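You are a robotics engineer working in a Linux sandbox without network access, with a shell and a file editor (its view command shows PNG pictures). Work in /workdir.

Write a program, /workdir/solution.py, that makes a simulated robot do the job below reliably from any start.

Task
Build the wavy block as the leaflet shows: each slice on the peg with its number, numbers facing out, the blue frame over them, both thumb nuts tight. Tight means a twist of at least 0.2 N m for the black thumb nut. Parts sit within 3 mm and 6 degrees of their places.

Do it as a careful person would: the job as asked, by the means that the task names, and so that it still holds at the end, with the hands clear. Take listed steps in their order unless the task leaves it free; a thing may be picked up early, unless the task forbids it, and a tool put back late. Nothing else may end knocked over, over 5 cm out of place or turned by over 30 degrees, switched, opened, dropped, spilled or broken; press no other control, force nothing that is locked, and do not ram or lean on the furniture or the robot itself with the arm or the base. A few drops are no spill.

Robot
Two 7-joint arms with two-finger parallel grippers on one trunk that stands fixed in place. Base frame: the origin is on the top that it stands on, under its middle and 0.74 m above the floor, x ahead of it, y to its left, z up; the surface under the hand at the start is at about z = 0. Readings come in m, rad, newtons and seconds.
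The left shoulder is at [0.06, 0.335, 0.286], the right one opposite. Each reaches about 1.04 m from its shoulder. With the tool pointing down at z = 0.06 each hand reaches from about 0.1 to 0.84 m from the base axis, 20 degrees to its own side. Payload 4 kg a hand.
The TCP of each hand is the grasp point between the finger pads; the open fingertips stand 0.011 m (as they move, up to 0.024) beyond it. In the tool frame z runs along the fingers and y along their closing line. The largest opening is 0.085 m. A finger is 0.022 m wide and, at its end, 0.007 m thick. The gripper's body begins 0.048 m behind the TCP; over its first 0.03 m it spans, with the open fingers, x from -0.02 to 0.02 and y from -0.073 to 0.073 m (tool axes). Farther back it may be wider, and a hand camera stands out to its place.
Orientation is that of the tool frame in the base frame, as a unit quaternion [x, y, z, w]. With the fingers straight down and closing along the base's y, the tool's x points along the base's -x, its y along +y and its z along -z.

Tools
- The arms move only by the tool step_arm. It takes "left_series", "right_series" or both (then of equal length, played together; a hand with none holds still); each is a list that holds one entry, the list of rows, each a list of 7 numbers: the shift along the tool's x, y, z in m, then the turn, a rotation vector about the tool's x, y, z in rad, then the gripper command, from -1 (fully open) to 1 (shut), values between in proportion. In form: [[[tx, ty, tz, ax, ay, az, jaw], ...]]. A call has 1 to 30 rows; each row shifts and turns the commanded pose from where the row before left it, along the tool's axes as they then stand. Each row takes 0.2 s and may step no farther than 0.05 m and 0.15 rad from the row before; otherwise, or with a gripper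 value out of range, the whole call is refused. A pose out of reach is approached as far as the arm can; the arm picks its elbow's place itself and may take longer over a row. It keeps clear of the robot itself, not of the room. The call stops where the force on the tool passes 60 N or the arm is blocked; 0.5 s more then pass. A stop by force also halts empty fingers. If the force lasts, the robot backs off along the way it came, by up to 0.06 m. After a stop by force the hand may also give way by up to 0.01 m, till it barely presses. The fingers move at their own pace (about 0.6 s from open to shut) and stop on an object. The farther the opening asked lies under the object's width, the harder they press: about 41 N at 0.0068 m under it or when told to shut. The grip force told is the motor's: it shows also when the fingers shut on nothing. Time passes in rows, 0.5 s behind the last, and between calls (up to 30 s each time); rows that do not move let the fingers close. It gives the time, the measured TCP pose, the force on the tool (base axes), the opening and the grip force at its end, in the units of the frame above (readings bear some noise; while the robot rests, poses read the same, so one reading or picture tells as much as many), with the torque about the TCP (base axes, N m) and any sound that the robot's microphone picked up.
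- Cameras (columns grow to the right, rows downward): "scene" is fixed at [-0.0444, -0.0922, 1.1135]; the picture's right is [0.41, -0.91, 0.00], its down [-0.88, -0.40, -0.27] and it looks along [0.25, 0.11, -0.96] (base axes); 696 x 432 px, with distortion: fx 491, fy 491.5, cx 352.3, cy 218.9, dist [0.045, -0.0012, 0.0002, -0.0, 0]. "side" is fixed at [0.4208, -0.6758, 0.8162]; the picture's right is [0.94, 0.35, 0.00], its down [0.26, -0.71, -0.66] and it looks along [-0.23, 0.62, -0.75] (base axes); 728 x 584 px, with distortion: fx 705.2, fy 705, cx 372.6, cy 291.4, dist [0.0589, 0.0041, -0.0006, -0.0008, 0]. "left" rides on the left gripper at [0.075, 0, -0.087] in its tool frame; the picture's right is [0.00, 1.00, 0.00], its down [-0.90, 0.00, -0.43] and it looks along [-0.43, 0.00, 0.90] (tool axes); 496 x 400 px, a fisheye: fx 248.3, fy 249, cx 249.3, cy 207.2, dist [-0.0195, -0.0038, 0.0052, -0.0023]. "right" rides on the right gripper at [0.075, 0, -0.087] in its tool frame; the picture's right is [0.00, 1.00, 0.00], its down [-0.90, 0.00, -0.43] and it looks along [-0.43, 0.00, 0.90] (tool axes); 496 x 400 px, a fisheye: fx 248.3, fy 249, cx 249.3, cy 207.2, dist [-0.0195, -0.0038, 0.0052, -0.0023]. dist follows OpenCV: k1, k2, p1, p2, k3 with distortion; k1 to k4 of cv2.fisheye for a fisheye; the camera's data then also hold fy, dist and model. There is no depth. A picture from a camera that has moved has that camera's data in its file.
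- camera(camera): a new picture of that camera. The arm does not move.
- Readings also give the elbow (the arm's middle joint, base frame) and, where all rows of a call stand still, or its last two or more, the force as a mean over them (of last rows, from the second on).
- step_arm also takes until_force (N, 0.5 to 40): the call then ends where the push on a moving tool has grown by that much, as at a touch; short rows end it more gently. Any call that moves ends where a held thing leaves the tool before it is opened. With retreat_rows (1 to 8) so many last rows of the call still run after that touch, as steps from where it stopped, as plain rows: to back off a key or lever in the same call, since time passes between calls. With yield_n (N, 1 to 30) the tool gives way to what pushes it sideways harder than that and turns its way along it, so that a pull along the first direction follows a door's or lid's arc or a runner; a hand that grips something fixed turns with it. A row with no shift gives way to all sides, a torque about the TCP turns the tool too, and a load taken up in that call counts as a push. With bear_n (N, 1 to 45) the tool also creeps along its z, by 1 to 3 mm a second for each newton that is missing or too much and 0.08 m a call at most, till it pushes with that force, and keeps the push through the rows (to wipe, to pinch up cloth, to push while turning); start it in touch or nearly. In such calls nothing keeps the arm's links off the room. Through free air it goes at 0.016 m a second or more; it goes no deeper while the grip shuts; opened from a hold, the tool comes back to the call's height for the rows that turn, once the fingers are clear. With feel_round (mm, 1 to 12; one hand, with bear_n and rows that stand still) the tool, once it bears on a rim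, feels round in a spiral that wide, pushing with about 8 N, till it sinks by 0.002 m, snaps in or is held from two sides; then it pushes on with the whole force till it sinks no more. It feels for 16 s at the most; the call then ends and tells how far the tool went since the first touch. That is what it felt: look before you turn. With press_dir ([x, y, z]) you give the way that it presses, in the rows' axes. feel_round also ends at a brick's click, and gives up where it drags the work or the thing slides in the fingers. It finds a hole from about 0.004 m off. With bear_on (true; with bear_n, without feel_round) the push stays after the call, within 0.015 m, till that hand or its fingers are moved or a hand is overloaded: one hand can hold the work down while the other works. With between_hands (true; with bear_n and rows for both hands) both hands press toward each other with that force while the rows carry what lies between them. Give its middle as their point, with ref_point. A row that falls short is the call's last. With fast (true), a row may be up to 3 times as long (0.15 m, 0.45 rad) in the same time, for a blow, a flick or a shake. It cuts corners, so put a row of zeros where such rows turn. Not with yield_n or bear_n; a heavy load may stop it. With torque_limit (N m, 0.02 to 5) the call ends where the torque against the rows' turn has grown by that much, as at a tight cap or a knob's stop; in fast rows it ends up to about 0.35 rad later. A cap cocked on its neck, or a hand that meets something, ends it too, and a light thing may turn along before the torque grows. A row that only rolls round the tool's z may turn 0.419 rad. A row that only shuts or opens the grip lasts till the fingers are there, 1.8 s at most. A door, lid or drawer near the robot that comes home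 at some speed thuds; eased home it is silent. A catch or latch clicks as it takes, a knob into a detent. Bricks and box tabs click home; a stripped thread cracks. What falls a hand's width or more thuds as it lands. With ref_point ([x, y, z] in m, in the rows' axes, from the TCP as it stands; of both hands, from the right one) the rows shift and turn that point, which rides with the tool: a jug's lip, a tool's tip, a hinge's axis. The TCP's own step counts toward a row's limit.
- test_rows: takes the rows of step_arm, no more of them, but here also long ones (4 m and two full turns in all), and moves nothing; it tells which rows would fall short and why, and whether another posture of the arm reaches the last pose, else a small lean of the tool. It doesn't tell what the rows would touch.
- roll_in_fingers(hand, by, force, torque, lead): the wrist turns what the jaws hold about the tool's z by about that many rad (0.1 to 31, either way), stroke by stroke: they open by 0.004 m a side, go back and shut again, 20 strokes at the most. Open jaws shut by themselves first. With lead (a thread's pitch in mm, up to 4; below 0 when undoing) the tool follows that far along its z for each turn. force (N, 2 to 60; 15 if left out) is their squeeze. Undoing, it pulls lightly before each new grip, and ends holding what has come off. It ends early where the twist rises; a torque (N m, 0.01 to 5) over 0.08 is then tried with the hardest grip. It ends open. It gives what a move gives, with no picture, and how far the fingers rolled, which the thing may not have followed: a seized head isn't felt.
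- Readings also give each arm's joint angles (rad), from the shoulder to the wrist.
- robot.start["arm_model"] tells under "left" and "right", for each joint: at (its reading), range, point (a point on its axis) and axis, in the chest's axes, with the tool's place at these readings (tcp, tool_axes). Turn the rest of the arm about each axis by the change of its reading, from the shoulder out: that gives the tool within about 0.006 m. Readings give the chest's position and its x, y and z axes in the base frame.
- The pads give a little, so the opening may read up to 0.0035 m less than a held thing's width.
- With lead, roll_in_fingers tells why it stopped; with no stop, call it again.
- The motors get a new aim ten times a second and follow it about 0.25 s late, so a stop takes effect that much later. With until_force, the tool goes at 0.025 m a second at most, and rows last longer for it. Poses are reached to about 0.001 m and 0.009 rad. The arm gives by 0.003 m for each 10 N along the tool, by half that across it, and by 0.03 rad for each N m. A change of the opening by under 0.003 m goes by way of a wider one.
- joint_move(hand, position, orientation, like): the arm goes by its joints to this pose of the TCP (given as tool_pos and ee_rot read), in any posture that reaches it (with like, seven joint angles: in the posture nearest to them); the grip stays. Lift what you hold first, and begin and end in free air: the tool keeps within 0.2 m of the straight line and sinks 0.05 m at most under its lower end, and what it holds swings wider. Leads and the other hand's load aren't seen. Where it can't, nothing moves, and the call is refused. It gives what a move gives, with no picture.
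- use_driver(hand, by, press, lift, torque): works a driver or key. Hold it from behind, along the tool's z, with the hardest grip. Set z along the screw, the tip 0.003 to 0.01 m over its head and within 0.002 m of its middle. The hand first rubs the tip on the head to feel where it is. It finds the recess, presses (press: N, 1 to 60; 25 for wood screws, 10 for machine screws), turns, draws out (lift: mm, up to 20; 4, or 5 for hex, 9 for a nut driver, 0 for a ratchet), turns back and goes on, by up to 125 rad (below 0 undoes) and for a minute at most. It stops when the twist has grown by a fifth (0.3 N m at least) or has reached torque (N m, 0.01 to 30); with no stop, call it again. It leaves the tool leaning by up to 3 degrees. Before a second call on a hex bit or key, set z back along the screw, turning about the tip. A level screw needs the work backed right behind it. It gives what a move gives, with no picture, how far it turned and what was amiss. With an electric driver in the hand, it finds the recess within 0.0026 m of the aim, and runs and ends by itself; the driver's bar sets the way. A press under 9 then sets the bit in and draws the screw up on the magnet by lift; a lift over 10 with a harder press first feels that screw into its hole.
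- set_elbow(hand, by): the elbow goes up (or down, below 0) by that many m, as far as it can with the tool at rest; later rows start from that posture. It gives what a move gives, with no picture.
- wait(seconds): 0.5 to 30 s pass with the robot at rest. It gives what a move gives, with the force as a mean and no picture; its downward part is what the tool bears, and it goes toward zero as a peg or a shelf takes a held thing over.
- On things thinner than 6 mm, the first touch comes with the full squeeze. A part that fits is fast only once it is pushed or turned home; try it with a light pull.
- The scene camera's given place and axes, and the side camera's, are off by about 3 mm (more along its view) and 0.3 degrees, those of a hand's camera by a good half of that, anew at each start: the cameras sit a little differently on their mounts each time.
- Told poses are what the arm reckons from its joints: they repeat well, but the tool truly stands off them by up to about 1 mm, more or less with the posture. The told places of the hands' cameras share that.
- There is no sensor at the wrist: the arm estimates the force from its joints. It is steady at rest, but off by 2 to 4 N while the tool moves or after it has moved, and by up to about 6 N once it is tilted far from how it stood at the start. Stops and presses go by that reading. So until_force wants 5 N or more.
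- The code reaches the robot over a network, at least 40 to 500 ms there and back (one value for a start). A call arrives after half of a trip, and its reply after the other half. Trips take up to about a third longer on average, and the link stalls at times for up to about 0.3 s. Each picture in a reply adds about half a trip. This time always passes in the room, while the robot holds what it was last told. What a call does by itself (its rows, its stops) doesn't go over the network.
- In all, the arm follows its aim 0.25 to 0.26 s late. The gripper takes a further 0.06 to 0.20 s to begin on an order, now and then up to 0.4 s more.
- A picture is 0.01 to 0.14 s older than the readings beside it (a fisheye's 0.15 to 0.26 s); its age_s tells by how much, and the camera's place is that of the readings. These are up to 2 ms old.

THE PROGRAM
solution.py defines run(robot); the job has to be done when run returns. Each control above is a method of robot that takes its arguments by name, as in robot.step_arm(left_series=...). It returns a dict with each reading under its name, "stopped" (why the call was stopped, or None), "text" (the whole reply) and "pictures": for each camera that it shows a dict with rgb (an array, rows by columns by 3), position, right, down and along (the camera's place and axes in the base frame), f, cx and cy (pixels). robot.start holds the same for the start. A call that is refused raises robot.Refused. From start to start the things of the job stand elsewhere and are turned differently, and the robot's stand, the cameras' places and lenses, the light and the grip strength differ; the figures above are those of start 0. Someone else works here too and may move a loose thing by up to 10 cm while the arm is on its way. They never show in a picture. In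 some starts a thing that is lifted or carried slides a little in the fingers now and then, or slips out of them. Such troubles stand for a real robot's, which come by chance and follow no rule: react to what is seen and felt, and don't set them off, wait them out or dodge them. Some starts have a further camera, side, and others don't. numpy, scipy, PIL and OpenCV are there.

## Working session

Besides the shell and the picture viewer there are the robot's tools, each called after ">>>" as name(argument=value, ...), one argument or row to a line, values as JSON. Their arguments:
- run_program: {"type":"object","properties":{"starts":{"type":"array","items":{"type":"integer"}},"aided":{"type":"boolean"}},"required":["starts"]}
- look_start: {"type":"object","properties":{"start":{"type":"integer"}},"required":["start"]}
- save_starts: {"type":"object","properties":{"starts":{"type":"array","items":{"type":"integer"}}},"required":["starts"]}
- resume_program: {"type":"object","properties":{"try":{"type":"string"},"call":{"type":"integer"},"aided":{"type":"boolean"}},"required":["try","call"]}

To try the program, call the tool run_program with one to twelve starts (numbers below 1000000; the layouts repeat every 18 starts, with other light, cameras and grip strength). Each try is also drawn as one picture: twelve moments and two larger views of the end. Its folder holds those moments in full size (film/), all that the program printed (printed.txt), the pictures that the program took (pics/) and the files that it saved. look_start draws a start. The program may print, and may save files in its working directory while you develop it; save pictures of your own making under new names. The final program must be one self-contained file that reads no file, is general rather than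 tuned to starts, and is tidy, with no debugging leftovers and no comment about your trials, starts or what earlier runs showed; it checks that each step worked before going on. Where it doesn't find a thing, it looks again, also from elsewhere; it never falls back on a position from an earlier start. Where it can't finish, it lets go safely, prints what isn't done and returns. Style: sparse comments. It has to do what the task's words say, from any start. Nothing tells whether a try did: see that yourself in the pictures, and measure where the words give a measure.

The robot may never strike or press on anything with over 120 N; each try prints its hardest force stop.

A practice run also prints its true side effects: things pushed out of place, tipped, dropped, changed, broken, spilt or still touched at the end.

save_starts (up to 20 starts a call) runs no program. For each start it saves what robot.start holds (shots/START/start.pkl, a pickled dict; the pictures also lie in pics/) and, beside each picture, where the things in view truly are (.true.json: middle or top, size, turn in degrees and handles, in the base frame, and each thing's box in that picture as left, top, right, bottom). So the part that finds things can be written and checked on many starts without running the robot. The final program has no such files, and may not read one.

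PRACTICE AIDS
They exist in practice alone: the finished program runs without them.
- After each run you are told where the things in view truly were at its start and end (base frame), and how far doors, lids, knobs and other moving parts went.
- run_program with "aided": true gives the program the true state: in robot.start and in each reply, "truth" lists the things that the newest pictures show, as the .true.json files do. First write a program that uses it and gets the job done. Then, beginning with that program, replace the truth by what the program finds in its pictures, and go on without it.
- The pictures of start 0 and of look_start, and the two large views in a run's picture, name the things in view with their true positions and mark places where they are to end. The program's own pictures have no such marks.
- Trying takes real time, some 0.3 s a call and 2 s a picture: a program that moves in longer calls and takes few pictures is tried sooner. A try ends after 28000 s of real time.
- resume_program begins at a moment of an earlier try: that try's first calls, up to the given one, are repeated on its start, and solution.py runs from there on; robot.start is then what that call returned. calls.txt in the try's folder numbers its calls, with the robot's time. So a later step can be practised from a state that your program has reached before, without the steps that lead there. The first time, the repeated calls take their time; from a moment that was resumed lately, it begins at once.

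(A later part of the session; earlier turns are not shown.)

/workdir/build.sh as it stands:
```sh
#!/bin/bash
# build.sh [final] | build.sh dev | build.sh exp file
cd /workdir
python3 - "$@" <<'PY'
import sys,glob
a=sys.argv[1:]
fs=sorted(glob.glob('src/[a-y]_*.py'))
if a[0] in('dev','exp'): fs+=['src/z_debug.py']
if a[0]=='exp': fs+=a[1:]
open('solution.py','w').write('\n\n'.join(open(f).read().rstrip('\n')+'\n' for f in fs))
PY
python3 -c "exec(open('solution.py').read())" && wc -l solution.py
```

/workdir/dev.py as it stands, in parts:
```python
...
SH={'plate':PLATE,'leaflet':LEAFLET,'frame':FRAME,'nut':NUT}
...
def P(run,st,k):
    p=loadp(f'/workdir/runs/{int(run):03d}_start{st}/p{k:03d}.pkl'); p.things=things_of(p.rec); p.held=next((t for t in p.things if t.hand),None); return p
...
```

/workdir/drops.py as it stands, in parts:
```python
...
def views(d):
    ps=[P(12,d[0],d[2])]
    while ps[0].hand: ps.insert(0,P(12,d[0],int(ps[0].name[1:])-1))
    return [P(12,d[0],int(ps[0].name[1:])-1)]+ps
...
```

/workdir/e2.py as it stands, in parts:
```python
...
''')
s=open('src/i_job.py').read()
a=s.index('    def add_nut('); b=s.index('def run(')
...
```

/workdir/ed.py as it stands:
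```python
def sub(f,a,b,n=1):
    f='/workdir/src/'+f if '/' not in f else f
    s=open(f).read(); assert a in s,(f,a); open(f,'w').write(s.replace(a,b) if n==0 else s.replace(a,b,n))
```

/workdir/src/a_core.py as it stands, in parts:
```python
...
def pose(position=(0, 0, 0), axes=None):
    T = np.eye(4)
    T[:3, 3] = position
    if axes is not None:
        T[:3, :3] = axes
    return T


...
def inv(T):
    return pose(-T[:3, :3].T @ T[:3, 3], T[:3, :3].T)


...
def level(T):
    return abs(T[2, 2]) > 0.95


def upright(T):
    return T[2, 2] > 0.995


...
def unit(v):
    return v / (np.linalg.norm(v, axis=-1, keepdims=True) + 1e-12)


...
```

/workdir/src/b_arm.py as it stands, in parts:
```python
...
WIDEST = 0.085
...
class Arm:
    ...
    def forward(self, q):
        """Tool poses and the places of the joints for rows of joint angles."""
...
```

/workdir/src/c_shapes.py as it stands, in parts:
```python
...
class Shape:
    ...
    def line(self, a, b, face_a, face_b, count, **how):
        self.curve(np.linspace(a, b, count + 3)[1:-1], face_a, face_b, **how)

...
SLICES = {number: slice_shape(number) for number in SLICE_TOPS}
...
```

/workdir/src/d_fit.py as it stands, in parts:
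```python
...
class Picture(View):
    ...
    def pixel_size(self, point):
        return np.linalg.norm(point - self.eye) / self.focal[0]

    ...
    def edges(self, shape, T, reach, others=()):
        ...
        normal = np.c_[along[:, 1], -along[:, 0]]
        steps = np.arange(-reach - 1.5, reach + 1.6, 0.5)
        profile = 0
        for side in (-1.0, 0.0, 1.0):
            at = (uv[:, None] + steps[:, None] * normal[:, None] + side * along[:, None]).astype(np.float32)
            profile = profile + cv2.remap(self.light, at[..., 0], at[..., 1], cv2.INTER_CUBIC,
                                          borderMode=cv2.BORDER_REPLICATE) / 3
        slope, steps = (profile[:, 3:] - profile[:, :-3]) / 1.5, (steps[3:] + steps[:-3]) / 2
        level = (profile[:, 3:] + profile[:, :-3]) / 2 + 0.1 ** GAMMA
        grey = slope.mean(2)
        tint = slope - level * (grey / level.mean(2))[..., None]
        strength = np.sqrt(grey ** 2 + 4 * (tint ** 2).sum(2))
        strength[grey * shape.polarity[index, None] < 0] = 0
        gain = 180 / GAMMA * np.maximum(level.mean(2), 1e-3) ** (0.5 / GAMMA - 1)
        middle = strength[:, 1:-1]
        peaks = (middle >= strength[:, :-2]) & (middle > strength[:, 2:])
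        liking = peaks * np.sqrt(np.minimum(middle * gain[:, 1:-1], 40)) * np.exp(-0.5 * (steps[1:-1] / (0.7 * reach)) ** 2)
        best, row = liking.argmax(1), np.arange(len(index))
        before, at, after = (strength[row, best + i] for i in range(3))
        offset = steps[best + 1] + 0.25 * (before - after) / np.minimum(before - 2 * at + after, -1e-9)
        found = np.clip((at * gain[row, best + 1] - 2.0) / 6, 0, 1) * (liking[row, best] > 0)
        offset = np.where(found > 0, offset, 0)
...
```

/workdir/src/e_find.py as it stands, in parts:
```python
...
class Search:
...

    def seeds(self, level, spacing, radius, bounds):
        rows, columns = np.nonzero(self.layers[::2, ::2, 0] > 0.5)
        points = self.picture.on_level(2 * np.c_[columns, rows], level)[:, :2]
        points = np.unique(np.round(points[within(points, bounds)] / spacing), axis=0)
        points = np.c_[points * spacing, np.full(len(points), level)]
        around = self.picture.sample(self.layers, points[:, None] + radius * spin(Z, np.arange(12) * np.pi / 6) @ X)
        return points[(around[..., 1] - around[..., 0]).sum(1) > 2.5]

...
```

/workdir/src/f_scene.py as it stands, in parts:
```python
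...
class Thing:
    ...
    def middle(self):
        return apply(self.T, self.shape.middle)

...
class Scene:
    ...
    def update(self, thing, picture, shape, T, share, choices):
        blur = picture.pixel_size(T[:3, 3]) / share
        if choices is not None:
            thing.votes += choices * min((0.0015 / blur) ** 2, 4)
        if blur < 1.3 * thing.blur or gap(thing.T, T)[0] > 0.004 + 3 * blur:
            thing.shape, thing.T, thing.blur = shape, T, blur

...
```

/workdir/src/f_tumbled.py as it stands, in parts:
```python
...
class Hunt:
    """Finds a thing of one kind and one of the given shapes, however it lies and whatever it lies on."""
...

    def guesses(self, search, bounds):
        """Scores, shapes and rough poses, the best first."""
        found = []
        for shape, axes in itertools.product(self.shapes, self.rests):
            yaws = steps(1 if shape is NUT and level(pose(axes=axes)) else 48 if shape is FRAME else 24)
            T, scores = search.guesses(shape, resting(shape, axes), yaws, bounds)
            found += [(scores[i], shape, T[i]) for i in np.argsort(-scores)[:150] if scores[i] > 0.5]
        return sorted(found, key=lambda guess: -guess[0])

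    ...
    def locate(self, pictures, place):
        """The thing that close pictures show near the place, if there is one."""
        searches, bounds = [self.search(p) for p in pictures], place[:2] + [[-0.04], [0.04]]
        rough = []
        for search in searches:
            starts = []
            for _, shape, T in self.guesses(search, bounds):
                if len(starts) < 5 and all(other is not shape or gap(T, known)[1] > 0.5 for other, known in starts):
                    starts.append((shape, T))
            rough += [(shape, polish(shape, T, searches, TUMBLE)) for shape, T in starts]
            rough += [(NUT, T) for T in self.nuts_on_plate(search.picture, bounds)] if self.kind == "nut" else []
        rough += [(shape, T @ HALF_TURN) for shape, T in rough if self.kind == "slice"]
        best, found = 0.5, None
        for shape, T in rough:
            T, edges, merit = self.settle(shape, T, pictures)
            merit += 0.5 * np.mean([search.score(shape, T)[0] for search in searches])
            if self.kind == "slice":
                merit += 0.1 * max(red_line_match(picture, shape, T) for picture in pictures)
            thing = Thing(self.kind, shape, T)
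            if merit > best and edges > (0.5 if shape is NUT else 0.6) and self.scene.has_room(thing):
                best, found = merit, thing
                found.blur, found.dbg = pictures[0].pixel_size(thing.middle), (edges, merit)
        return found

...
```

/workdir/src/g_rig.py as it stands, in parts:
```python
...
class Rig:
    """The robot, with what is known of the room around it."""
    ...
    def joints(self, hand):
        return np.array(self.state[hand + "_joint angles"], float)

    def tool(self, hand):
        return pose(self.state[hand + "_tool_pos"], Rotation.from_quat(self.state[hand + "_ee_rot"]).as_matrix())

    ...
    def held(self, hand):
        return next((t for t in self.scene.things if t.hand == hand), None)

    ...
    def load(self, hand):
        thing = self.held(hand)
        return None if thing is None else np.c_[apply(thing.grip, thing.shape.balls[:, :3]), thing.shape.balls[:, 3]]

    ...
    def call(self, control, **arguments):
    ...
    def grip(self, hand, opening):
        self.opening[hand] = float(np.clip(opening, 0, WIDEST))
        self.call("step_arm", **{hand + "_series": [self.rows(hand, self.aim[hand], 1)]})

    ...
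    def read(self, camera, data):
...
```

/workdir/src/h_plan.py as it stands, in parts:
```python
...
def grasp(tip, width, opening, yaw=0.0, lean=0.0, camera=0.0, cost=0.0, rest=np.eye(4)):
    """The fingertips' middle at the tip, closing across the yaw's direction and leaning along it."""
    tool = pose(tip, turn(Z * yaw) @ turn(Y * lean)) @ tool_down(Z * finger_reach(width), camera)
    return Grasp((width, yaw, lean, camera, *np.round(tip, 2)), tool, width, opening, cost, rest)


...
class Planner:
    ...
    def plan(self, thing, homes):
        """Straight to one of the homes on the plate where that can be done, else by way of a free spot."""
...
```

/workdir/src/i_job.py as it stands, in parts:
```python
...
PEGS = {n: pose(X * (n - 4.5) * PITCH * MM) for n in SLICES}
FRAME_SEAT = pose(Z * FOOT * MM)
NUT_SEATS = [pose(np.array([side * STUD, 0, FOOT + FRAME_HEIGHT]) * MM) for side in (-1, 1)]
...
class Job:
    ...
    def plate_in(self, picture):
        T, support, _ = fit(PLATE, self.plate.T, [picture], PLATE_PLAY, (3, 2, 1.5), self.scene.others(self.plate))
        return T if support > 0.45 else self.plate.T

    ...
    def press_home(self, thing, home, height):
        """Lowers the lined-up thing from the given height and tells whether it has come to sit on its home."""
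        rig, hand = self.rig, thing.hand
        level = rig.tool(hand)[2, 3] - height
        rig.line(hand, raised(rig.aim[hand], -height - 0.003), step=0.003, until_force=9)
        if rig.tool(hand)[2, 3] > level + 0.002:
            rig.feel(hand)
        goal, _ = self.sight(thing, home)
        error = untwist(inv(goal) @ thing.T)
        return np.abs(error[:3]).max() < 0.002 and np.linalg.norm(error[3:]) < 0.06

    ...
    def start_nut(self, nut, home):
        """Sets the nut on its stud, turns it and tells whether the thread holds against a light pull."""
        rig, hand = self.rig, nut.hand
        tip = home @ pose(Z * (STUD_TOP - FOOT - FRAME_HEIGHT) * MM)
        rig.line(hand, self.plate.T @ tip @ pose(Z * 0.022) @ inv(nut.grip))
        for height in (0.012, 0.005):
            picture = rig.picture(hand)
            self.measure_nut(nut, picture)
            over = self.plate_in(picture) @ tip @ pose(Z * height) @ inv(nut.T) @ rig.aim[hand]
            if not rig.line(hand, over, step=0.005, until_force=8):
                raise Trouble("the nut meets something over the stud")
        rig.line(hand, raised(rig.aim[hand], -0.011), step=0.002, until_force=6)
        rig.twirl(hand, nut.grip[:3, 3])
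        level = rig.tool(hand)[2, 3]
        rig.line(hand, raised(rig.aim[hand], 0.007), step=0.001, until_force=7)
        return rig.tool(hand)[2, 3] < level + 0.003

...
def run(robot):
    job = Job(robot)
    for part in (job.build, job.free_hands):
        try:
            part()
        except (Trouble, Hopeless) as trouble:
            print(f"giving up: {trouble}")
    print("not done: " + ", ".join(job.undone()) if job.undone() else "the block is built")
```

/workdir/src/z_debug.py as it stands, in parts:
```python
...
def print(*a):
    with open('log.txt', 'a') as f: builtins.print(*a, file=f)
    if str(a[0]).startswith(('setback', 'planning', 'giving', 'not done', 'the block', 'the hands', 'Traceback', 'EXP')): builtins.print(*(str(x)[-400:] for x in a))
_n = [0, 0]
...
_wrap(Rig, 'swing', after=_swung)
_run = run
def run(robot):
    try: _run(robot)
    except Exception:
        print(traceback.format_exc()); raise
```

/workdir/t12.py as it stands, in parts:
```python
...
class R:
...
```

```bash
cd /workdir; cp -r src src_bak4; python3 - <<'E'
from ed import sub
sub('src/f_tumbled.py','''                best, found = merit, thing
                found.blur, found.dbg = pictures[0].pixel_size(thing.middle), (edges, merit)
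''','''                best, found = merit, thing
                found.blur = pictures[0].pixel_size(thing.middle)
''')
sub('src/f_tumbled.py','best, found = 0.5, None','best, found = 0.4, None')
sub('src/i_job.py','''        level = rig.tool(hand)[2, 3] - height
''','''        seated = rig.tool(hand)[2, 3] - height
''')
sub('src/i_job.py','> level + 0.002:','> seated + 0.002:')
sub('src/i_job.py','''        level = rig.tool(hand)[2, 3]
''','''        started = rig.tool(hand)[2, 3]
''')
sub('src/i_job.py','< level + 0.003','< started + 0.003')
sub('src/i_job.py','''            over = self.plate_in(picture) @ tip @ pose(Z * height) @ inv(nut.T) @ rig.aim[hand]
            if not rig.line(hand, over, step''','''            above = self.plate_in(picture) @ tip @ pose(Z * height) @ inv(nut.T) @ rig.aim[hand]
            if not rig.line(hand, above, step''')
s=open('src/e_find.py').read()
a=s.index('    def seeds'); b=s.index('    def guesses')
s=s[:a]+s[a:b].replace('on_level','ON_L').replace('level','height').replace('ON_L','on_level')+s[b:]
open('src/e_find.py','w').write(s)
s=open('src/d_fit.py').read()
s=s.replace('level = (profile','mean = (profile').replace('level * (grey / level.mean(2))','mean * (grey / mean.mean(2))').replace('np.maximum(level.mean(2)','np.maximum(mean.mean(2)')
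open('src/d_fit.py','w').write(s)
E
grep -n "level" src/*.py | grep -v on_level; cat t13.py | head -40; (python3 t18.py 0 1 2 3 4 5 6 7 8 > o1.txt 2>&1 &) ; python3 t18.py 9 10 11 12 13 14 15 16 17 > o2.txt 2>&1; sleep 5; cat o1.txt o2.txt
```

```text
src/a_core.py:68:def level(T):
src/f_scene.py:208:    return ON_TABLE * (1, 1, 1, 1, 1, 0.001 if shape is NUT and level(T) else 1)
src/f_tumbled.py:32:            yaws = steps(1 if shape is NUT and level(pose(axes=axes)) else 48 if shape is FRAME else 24)
src/f_tumbled.py:96:        """Fits the shape freely, and again as resting on a level, which is preferred: pose, support and merit."""
src/f_tumbled.py:107:        if shape is NUT and level(T):
src/h_plan.py:78:        if q is not None and not level(tool):
from dev import *
from t12 import R
HALF=pose(axes=turn(Z*np.pi))
def tr_things(st):
    tr=[t for t in json.load(open(f'shots/{st}/pics/000_scene.true.json'))['things']]
    allt=truth(st); out=[]
    # order by the file lists
    order=[]
    for f in sorted(glob.glob(f'shots/{st}/pics/*.true.json')):
        order.append([tuple(t['centre']) for t in json.load(open(f))['things'] if t['name']=='block slice'])
    sl=[t for t in allt if t['name']=='block slice']; res={}
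    for h,ns in ((51,[1]),(44,[2]),(57,[3,7]),(68,[4,6]),(70,[5]),(53,[8])):
        c=[t for t in sl if round(t['size'][2]*1000)==h]
        if len(c)==2:
            a,b=[tuple(t['centre']) for t in c]; ok=False
            for o in order:
                if a in o and b in o:
                    ok=True
                    if o.index(a)>o.index(b): c=c[::-1]
                    break
            if not ok:
                for o in order:
                    for k,u in enumerate((a,b)):
                        if u in o:
                            hs=[round([t for t in sl if tuple(t['centre'])==v][0]['size'][2]*1000) for v in o]
                            if 70 in hs and not ok:
                                ok=True; first=o.index(u)<hs.index(70)
                                if first!=(k==0): c=c[::-1]
            assert ok,(st,h)
        for n,t in zip(ns,c): res[n]=flat(*t['centre'][:2],np.radians(t['yaw']))
    return res
def redscore(p,shape,T):
    pts=apply(T,np.r_[shape.red_line,shape.roof]); uv=p.project(pts).astype(np.float32)
    v=cv2.remap(p.colours['red'],uv[None,:,0],uv[None,:,1],cv2.INTER_LINEAR)[0]; n=len(shape.red_line)
    return v[:n].mean()-np.median(v[n:])
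def evaluate(p,T,others):
    S=Search(p,'pale',others); out=np.zeros((8,2,3))
    for n,sh in SLICES.items():
        Tp,sp=S.polish(sh,T,0.004)
        for f in (0,1):
0 [3.7, 3.1, 5.4] {'plate': 1, 'leaflet': 1, 'frame': 1, 'slice': 7, 'nut': 2}[((0.292), (0.061), -90), ((0.49), (0.049), -90)]
      nut d=12 at [0.187 0.21 ]
1 [3.6, 1.5, 2.2] {'plate': 1, 'leaflet': 1, 'frame': 1, 'slice': 8, 'nut': 2}[((0.279), (-0.135), -90), ((0.508), (-0.21), -85)]
      frame d=12 at [ 0.144 -0.121]
      slice8(true 8) d=12 a=0.00 doubt=0.59 blur=2.5 at [0.065 0.128]
2 [3.2, 2.3, 2.1] {'plate': 1, 'leaflet': 1, 'frame': 1, 'slice': 8, 'nut': 1}[((0.29), (0.06), -90), ((0.506), (0.09), -84)]
3 [4.8, 4.7, 5.6] {'plate': 1, 'leaflet': 1, 'frame': 1, 'slice': 8, 'nut': 2}[((0.288), (0.057), -90), ((0.514), (0.086), -95)]
4 [3.5, 3.6, 2.2] {'plate': 1, 'leaflet': 1, 'frame': 1, 'slice': 8, 'nut': 2}[((0.288), (0.06), -90), ((0.517), (0.067), -86)]
5 [3.3, 2.0, 1.9] {'plate': 1, 'leaflet': 1, 'frame': 1, 'slice': 8, 'nut': 2}[((0.289), (0.063), -90), ((0.49), (0.014), -89)]
6 [3.2, 2.2, 2.4] {'plate': 1, 'leaflet': 1, 'frame': 1, 'slice': 8, 'nut': 2}[((0.293), (-0.044), -90), ((0.504), (-0.06), -91)]
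7 [2.8, 2.8, 1.2] {'plate': 1, 'leaflet': 1, 'frame': 1, 'slice': 7, 'nut': 2}[((0.288), (0.161), -90), ((0.49), (0.093), -87)]
8 [4.6, 2.0, 0.9] {'plate': 1, 'leaflet': 1, 'frame': 1, 'slice': 7, 'nut': 3}[((0.188), (0.062), -90), ((0.393), (-0.024), -90)]
      nut d=381 at [0.215 0.399]
9 [3.5, 2.4, 1.8] {'plate': 1, 'leaflet': 1, 'frame': 1, 'slice': 8, 'nut': 2}[((0.288), (0.059), -90), ((0.53), (0.097), -89)]
10 [3.4, 1.7, 2.4] {'plate': 1, 'leaflet': 1, 'frame': 1, 'slice': 8, 'nut': 2}[((0.242), (-0.092), -90), ((0.455), (-0.107), -93)]
11 [3.3, 2.2, 3.5] {'plate': 1, 'leaflet': 1, 'frame': 1, 'slice': 8, 'nut': 1}[((0.297), (-0.043), -90), ((0.498), (-0.021), -93)]
12 [3.2, 2.5, 2.7] {'plate': 1, 'leaflet': 1, 'frame': 1, 'slice': 7, 'nut': 3}[((0.286), (-0.14), -90), ((0.518), (-0.17), -91)]
      nut d=196 at [ 0.147 -0.384]
13 [3.3, 1.6, 1.2] {'plate': 1, 'leaflet': 1, 'frame': 1, 'slice': 8, 'nut': 2}[((0.288), (0.058), -90), ((0.532), (0.039), -91)]
14 [6.0, 2.0, 5.9] {'plate': 1, 'leaflet': 1, 'frame': 1, 'slice': 8, 'nut': 2}[((0.237), (0.007), -90), ((0.457), (0.091), -89)]
15 [3.1, 2.0, 3.6] {'plate': 1, 'leaflet': 1, 'frame': 1, 'slice': 7, 'nut': 2}[((0.293), (0.157), -90), ((0.519), (0.238), -92)]
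16 [3.3, 3.8, 2.5] {'plate': 1, 'leaflet': 1, 'frame': 1, 'slice': 8, 'nut': 2}[((0.29), (0.059), -90), ((0.52), (0.023), -87)]
17 [5.9, 3.4, 2.9] {'plate': 1, 'leaflet': 1, 'frame': 1, 'slice': 7, 'nut': 1}[((0.289), (-0.041), -90), ((0.519), (-0.107), -89)]
```

```bash
cd /workdir; ls runs; for d in runs/010_* runs/011_*; do f=$d/log.txt; [ -f $f ] || f=$d/printed.txt; echo "== $d $(grep -c . $f)"; grep -B4 -E "^setback|^planning|^giving" $f | cut -c1-260; done | head -150
```

```text
002_start0
003_start0
004_start0
005_start0
006_start0
007_start0
007_start2
008_start0
008_start1
008_start3
008_start4
008_start5
008_start6
009_start5
010_start5
011_start18
011_start19
011_start20
011_start21
011_start22
011_start23
011_start24
011_start25
011_start26
011_start27
011_start28
011_start29
012_start0
012_start11
012_start2
012_start3
012_start6
012_start7
== runs/010_start5 24
== runs/011_start18 569
     follow nut(0.200,0.214,0) moved [1.9 -0.4 0.0 | -0.0 -0.0 -0.0] there=True support 0.69
   #313 719.2 step_arm right  p=[0.2001, 0.2137, 0.0454] F=[0.3, 0.3, -1.0] w=0.0448 q7=-1.843  
   picture p109 right (#314) cpu=34
     follow nut(0.200,0.214,0) moved [0.0 0.0 0.0 | 0.0 0.0 0.0] there=False support 0.00
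planning anew: the nut has moved
== runs/011_start19 502
== runs/011_start20 524
== runs/011_start21 530
== runs/011_start22 504
== runs/011_start23 504
== runs/011_start24 515
== runs/011_start25 537
   picture p279 scene (#454) cpu=351
   #455 1591.4 joint_move right  p=[0.3364, -0.2181, 0.3001] F=[-0.2, 1.2, 0.7] w=0.0656 q7=1.618  
   picture p280 right (#456) cpu=352
   picture p281 scene (#457) cpu=353
giving up: slice 2 was not found
== runs/011_start26 587
     follow nut(0.282,-0.350,-0) moved [1.7 -1.3 0.1 | 0.0 -0.0 -0.0] there=True support 0.72
   #301 533.5 step_arm left  p=[0.2789, -0.348, 0.0478] F=[0.0, -0.2, -0.3] w=0.0396 q7=2.218  
   picture p105 left (#302) cpu=49
     follow nut(0.282,-0.350,-0) moved [0.0 0.0 0.0 | 0.0 0.0 0.0] there=False support 0.02
planning anew: the nut has moved
== runs/011_start27 584
== runs/011_start28 849
   #554 1321.4 step_arm right {'until_force': 8} p=[0.2374, 0.0237, 0.0735] F=[1.1, -0.4, -0.6] w=0.0252 q7=2.026  
   #555 1323.4 step_arm right {'until_force': 6} p=[0.2378, 0.0237, 0.0632] F=[0.3, -0.1, -1.9] w=0.0252 q7=2.023  
   #556 1330.5 step_arm right {'bear_n': 5, 'torque_limit': 0.3} p=[0.2408, 0.0232, 0.0632] F=[-0.4, -0.6, 5.3] w=0.0252 q7=-1.293  
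   #557 1333.0 step_arm right {'until_force': 7} p=[0.2415, 0.0223, 0.0679] F=[0.2, 0.7, -2.5] w=0.0252 q7=-1.3  
giving up: the nut's thread did not catch
== runs/011_start29 484
```

```bash
cd /workdir; for d in runs/011_*; do f=$d/printed.txt; echo "== $d"; grep -nE -i "slip|setback|trying|not as|fallen|retry" $f | grep -v "roll_in" | cut -c1-200 | head -8; done; grep -n -B8 -A3 -i "slipped out" runs/011_start2[5-8]/printed.txt | cut -c1-230 | head -80
```

```text
== runs/011_start18
== runs/011_start19
== runs/011_start20
439:trying again: the nut slipped out of the fingers
== runs/011_start21
== runs/011_start22
== runs/011_start23
== runs/011_start24
== runs/011_start25
171:trying again: slice 2 was not found
223:trying again: slice 2 was not found
275:trying again: slice 2 was not found
328:trying again: slice 2 was not found
380:trying again: slice 2 was not found
432:trying again: slice 2 was not found
484:trying again: slice 2 was not found
== runs/011_start26
== runs/011_start27
== runs/011_start28
85:trying again: the slice slipped out of the fingers
512:trying again: the nut slipped out of the fingers
587:trying again: the nut's thread did not catch
623:trying again: the nut's thread did not catch
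659:trying again: the nut's thread did not catch
695:trying again: the nut's thread did not catch
731:trying again: the nut's thread did not catch
767:trying again: the nut's thread did not catch
== runs/011_start29
runs/011_start28/printed.txt-77-   picture p023 right (#49) cpu=18
runs/011_start28/printed.txt-78-     follow slice2(0.244,0.197,150) moved [-0.8 -0.2 -0.8 | -0.0 0.1 -0.0] there=True doubt=-0.80 support 0.76
runs/011_start28/printed.txt-79-   #50 152.3 step_arm right {'until_force': 10} p=[0.2399, 0.1997, 0.0365] F=[0.3, -0.5, -0.3] w=0.0748 q7=1.328  
runs/011_start28/printed.txt-80-   picture p024 right (#51) cpu=18
runs/011_start28/printed.txt-81-     follow slice2(0.245,0.197,149) moved [-0.7 -0.1 -0.0 | 0.0 0.1 -0.2] there=True doubt=-0.80 support 0.81
runs/011_start28/printed.txt-82-   #52 154.7 step_arm right  p=[0.2399, 0.1999, 0.0369] F=[0.2, 0.5, -0.5] w=0.052 q7=1.319  
runs/011_start28/printed.txt-83-   #53 156.1 step_arm right  p=[0.2398, 0.1991, 0.1266] F=[-0.8, -0.6, -1.8] w=0.052 q7=1.335  
runs/011_start28/printed.txt-84-   #54 162.2 joint_move right  p=[0.2557, 0.1031, 0.1371] F=[-0.6, -1.4, -1.9] w=0.0 q7=-0.244 stopped (right hand): the held thing left the tool; the commanded pose is now the measured one {'heard'
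runs/011_start28/printed.txt:85:trying again: the slice slipped out of the fingers
runs/011_start28/printed.txt-86-   picture p025 scene (#55) cpu=18
runs/011_start28/printed.txt-87-   #56 167.2 joint_move right  p=[0.3928, -0.2264, 0.3242] F=[0.4, -0.4, -0.7] w=0.0 q7=-0.237  
runs/011_start28/printed.txt-88-   #57 181.2 joint_move left  p=[0.2522, 0.0991, 0.17] F=[0.9, 1.2, 1.0] w=0.0852 q7=1.794  
--
runs/011_start28/printed.txt-504-   picture p107 right (#308) cpu=39
runs/011_start28/printed.txt-505-     follow nut(0.421,0.160,-0) moved [0.0 0.5 0.2 | 0.0 0.0 -0.0] there=True support 0.49
runs/011_start28/printed.txt-506-   #309 657.8 step_arm right {'until_force': 10} p=[0.4206, 0.1607, 0.0279] F=[-0.4, 0.2, -0.5] w=0.0448 q7=1.649  
runs/011_start28/printed.txt-507-   picture p108 right (#310) cpu=39
runs/011_start28/printed.txt-508-     follow nut(0.420,0.161,-0) moved [-0.7 0.1 0.0 | 0.0 0.0 -0.0] there=True support 0.51
runs/011_start28/printed.txt-509-   #311 659.8 step_arm right  p=[0.4206, 0.1607, 0.0278] F=[-0.2, 0.6, -0.3] w=0.0252 q7=1.649  
runs/011_start28/printed.txt-510-   #312 661.4 step_arm right  p=[0.4209, 0.1609, 0.1187] F=[0.0, -1.7, -0.4] w=0.0252 q7=1.66  
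runs/011_start28/printed.txt-511-   #313 664.2 joint_move right  p=[0.2634, 0.0496, 0.1487] F=[-0.5, 0.0, -1.4] w=0.0 q7=2.002 stopped (right hand): the held thing left the tool; the commanded pose is now the measured one {'heard'
runs/011_start28/printed.txt:512:trying again: the nut slipped out of the fingers
runs/011_start28/printed.txt-513-PLAN nut(0.244,-0.328,0) left ('fit', np.float64(0.0), 0.0, 0.0) final=True goal=[ 0.2388 -0.2048] q=[ 1.2976  1.0889  0.      0.6535  0.0021  1.3987 -1.298 ] -> [ 1.2444  0.7339  0.      1.2936 -0
runs/011_start28/printed.txt-514-   #314 669.5 joint_move right  p=[0.4603, -0.554, 0.2427] F=[-1.2, 1.1, -1.7] w=0.0 q7=1.998  
runs/011_start28/printed.txt-515-   #315 672.7 joint_move right  p=[0.1817, -0.7756, 0.2943] F=[-0.1, 1.0, -0.7] w=0.0 q7=2.016  
```

```bash
cd /workdir; cat t12.py | head -20; cat > t32.py <<'E'
from drops import *
from t12 import R
def located():
    if os.path.exists('located.pkl'): return pickle.load(open('located.pkl','rb'))
    out={}
    for d in D:
        v=views(d); sc=Scene(); sc.things=v[-1].things; sc.table=v[-1].rec['table']; sc.bare=v[-1].rec['bare']
        h=Hunt(sc,d[1],[SLICES[d[5]] if d[5] else SH[d[1]]])
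        close=v[2:] if len(v)>3 else [p for p in v if p.hand]
        r=h.locate(close,np.array(d[3])+(0.01,-0.01,0))
        out[d]=r and r.T
    pickle.dump(out,open('located.pkl','wb')); return out
if __name__=='__main__':
  L=located(); sel=sys.argv[1:]
  for d in D:
    if sel and d[1] not in sel and str(d[0])+'_'+str(d[2]) not in sel and str(d[0]) not in sel: continue
    if L[d] is None: print(d,'not located'); continue
    p=P(12,d[0],d[2]); sc=Scene(); sc.things=p.things; sc.table=p.rec['table']; sc.bare=p.rec['bare']
    rig=Rig(R(d[0]),sc); rig.state.update(p.rec['state']); pl=Planner(rig)
    t=Thing(d[1],SLICES[d[5]] if d[5] else SH[d[1]],L[d]); t.number=d[5] or None; sc.things.append(t)
    homes={'slice':[PEGS[t.number or 1]],'frame':[FRAME_SEAT],'nut':NUT_SEATS}[t.kind]
    s=f'{d[0]}_{d[2]} {d[1]} at {t.middle.round(3)} tilt {np.degrees(np.arccos(t.T[2,2])):.0f}: '; t0=time.time()
    for k in range(5):
        try: q=pl.plan(t,homes)
        except Trouble as e: s+='FAIL '+str(e); break
        n=q.grasp.name
        s+=f' | {q.hand[0]}'+(' final' if q.final else f' w={n[0]} yaw={np.degrees(n[1]):.0f} lean={np.degrees(n[2]):.0f} tool tilt {np.degrees(np.arccos(-(t.T@q.grasp.pose)[2,2])):.0f}->{np.degrees(np.arccos(-(q.goal@q.grasp.pose)[2,2])):.0f} to {q.goal[:2,3].round(2)} tilt {np.degrees(np.arccos(q.goal[2,2])):.0f}')
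        t.T=q.goal
        if q.final: break
    print(s,f't={time.time()-t0:.0f}',flush=True)
E
python3 -c "
from t32 import *
located()"; (python3 t32.py 0 2 3 > o1.txt 2>&1 &) ; timeout 300 python3 t32.py 6 7 11 > o2.txt 2>&1; sleep 20; cat o1.txt o2.txt
```

```text
from dev import *
class R:
    def __init__(s,st): s.start=pickle.load(open(f'shots/{st}/start.pkl','rb'))
(0, 'nut', 40, (0.015, 0.275, 0.013), 90, 0) not located
0_48 slice at [0.136 0.027 0.01 ] tilt 90:  | l w=0.052 yaw=0 lean=90 tool tilt 0->0 to [ 0.14 -0.03] tilt 90 | l w=0.052 yaw=0 lean=60 tool tilt 30->60 to [ 0.14 -0.06] tilt 0 | l final t=2
0_56 nut at [ 0.256 -0.088  0.02 ] tilt 0:  | r w=0.0252 yaw=0 lean=0 tool tilt 0->0 to [ 0.38 -0.18] tilt 0 | r final t=3
0_64 slice at [0.391 0.017 0.023] tilt 90:  | l w=0.052 yaw=0 lean=60 tool tilt 30->60 to [0.44 0.33] tilt 0 | l final t=4
0_72 slice at [0.217 0.045 0.019] tilt 77:  | r w=0.052 yaw=0 lean=-60 tool tilt 17->60 to [ 0.14 -0.06] tilt 0 | l final t=1
2_37 nut at [0.255 0.182 0.019] tilt 0:  | r w=0.0252 yaw=150 lean=0 tool tilt 0->0 to [0.38 0.28] tilt 0 | l final t=5
2_45 slice at [0.245 0.068 0.04 ] tilt 0:  | l w=0.052 yaw=0 lean=0 tool tilt 0->0 to [0.38 0.28] tilt 0 | l final t=1
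2_53 nut at [ 0.579 -0.169  0.008] tilt 180:  | r w=0.0252 yaw=90 lean=-135 tool tilt 45->45 to [ 0.53 -0.23] tilt 90 | r w=0.0252 yaw=90 lean=-60 tool tilt 30->60 to [ 0.5  -0.23] tilt 0 | r final t=8
2_61 slice at [ 0.093 -0.029  0.009] tilt 90: FAIL neither hand can take the slice t=0
2_69 slice at [ 0.121 -0.01   0.054] tilt 0:  | l w=0.018 yaw=90 lean=15 tool tilt 15->15 to [ 0.35 -0.2 ] tilt 0 | r final t=1
2_77 frame at [0.298 0.12  0.025] tilt 8:  | r w=0.032 yaw=0 lean=0 tool tilt 8->0 to [ 0.41 -0.26] tilt 0 | r final t=4
3_50 slice at [0.079 0.011 0.009] tilt 90: FAIL neither hand can take the slice t=0
3_58 nut at [ 0.332 -0.149  0.008] tilt 180:  | l w=0.0252 yaw=150 lean=135 tool tilt 45->45 to [ 0.41 -0.26] tilt 90 | r w=0.0252 yaw=150 lean=60 tool tilt 30->60 to [ 0.41 -0.26] tilt 0 | l final t=8
3_66 slice at [ 0.074 -0.064  0.016] tilt 110:  | l w=0.052 yaw=0 lean=90 tool tilt 20->0 to [ 0.14 -0.08] tilt 90 | l w=0.052 yaw=0 lean=60 tool tilt 30->60 to [ 0.14 -0.08] tilt 0 | l final t=2
3_74 slice at [0.132 0.172 0.035] tilt 0:  | r final t=0
3_82 frame at [0.216 0.047 0.018] tilt 8:  | r w=0.0106 yaw=0 lean=0 tool tilt 8->0 to [ 0.35 -0.41] tilt 0 | r final t=3
6_40 slice at [ 0.358 -0.012  0.022] tilt 101:  | r w=0.052 yaw=0 lean=-90 tool tilt 17->0 to [ 0.14 -0.03] tilt 90 | l w=0.052 yaw=0 lean=-60 tool tilt 30->60 to [ 0.14 -0.06] tilt 0 | l final t=1
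6_48 nut at [ 0.318 -0.07   0.022] tilt 4:  | l w=0.0252 yaw=120 lean=-15 tool tilt 13->15 to [ 0.14 -0.  ] tilt 0 | r final t=4
6_56 slice at [ 0.315 -0.166  0.047] tilt 0:  | r w=0.052 yaw=0 lean=15 tool tilt 15->15 to [ 0.38 -0.27] tilt 0 | l final t=1
6_64 slice at [ 0.147 -0.107  0.011] tilt 90:  | l w=0.052 yaw=0 lean=90 tool tilt 0->0 to [ 0.38 -0.33] tilt 90 | l w=0.052 yaw=0 lean=45 tool tilt 45->45 to [ 0.38 -0.27] tilt 0 | l final t=4
6_72 frame at [ 0.232 -0.035  0.025] tilt 7:  | l w=0.0106 yaw=0 lean=0 tool tilt 7->0 to [0.35 0.39] tilt 0 | l final t=4
7_44 nut at [-0.013  0.186  0.007] tilt 0:  | r final t=0
7_52 slice at [0.416 0.181 0.016] tilt 91: FAIL neither hand can take the slice t=0
7_62 slice at [0.188 0.123 0.013] tilt 98:  | r w=0.052 yaw=0 lean=90 tool tilt 11->0 to [0.14 0.08] tilt 90 | r w=0.052 yaw=0 lean=60 tool tilt 30->60 to [0.14 0.08] tilt 0 | r final t=5
7_75 frame at [0.316 0.209 0.046] tilt 45:  | r w=0.0756 yaw=180 lean=0 tool tilt 45->0 to [ 0.41 -0.28] tilt 0 | r final t=3
11_42 nut at [0.235 0.182 0.008] tilt 180:  | r w=0.0252 yaw=150 lean=150 tool tilt 30->60 to [0.35 0.42] tilt 90 | l w=0.0252 yaw=150 lean=60 tool tilt 30->60 to [0.38 0.42] tilt 0 | l final t=6
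11_50 slice at [ 0.08  -0.074  0.009] tilt 90:  | l w=0.052 yaw=0 lean=90 tool tilt 0->0 to [ 0.14 -0.03] tilt 90 | l w=0.052 yaw=0 lean=60 tool tilt 30->60 to [ 0.14 -0.03] tilt 0 | l final t=2
11_58 nut at [ 0.265 -0.165  0.019] tilt 0:  | l w=0.0252 yaw=0 lean=0 tool tilt 0->0 to [ 0.14 -0.06] tilt 0 | l final t=4
(11, 'slice', 63, (0.179, -0.232, 0.009), 90, 4) not located
11_71 slice at [0.164 0.045 0.009] tilt 90:  | r w=0.052 yaw=0 lean=-45 tool tilt 45->45 to [ 0.17 -0.06] tilt 0 | l final t=1
11_79 frame at [ 0.234 -0.14   0.019] tilt 0:  | l w=0.032 yaw=0 lean=0 tool tilt 0->0 to [ 0.38 -0.39] tilt 0 | r final t=2
```

```bash
cd /workdir; cat > exp5.py <<'E'
_rnd = [None]; _drops = []
_swing0 = Rig.swing
def _swing(self, hand, q):
    thing = self.held(hand)
    key = thing and (thing.number or thing.kind)
    if thing is None or key not in _drops or not upright(self.tool(hand) @ thing.grip):
        return _swing0(self, hand, q)
    _drops.remove(key)
    r = _rnd[0]; start = self.joints(hand); f = r.uniform(0.35, 0.95)
    mid = start + f * (q - start)
    _swing0(self, hand, mid)
    d = self.arms[hand].forward([mid, mid + 0.02 * (q - start)])[0][:, :3, 3]; d = unit((d[1] - d[0]) * (1, 1, 0))
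    step = r.uniform(0.008, 0.016); local = self.aim[hand][:3, :3].T @ d * step
    wide = 1 - 2 * min(thing.hold.width + 0.02, WIDEST) / WIDEST
    rows = [[*local.tolist(), 0, 0, 0, 1.0 if i < 1 else wide] for i in range(4)]
    self.call('step_arm', **{hand + '_series': [rows]})
    self.aim[hand] = self.tool(hand)
    print('EXP drop', key, self.tool(hand)[:3, 3], 'call', _n[1])
    self.grip(hand, 0)
Rig.swing = _swing
_run1 = run
def run(robot):
    r = _rnd[0] = np.random.default_rng(int(abs(robot.start['left_tool_pos'][0]) * 1e6))
    _drops.extend([int(r.integers(1, 4)), int(r.integers(4, 7)), int(r.integers(7, 9)), 'nut', 'nut'] + ['frame'] * int(r.integers(0, 2)))
    _run1(robot)
E
python3 - <<'E'
from ed import sub
sub('src/i_job.py','''        except (Trouble, Hopeless) as trouble:
            print(f"giving up: {trouble}")''','''        except Exception as trouble:
            print(f"giving up: {trouble}")''')
sub('src/z_debug.py','''_run = run
def run(robot):
    try: _run(robot)
    except Exception:
        print(traceback.format_exc()); raise''','''_build = Job.build
def _dbuild(self):
    try: _build(self)
    except (Trouble, Hopeless): raise
    except Exception:
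        print(traceback.format_exc()); raise
Job.build = _dbuild''')
E
./build.sh exp exp5.py
```

```text
2118 solution.py
```

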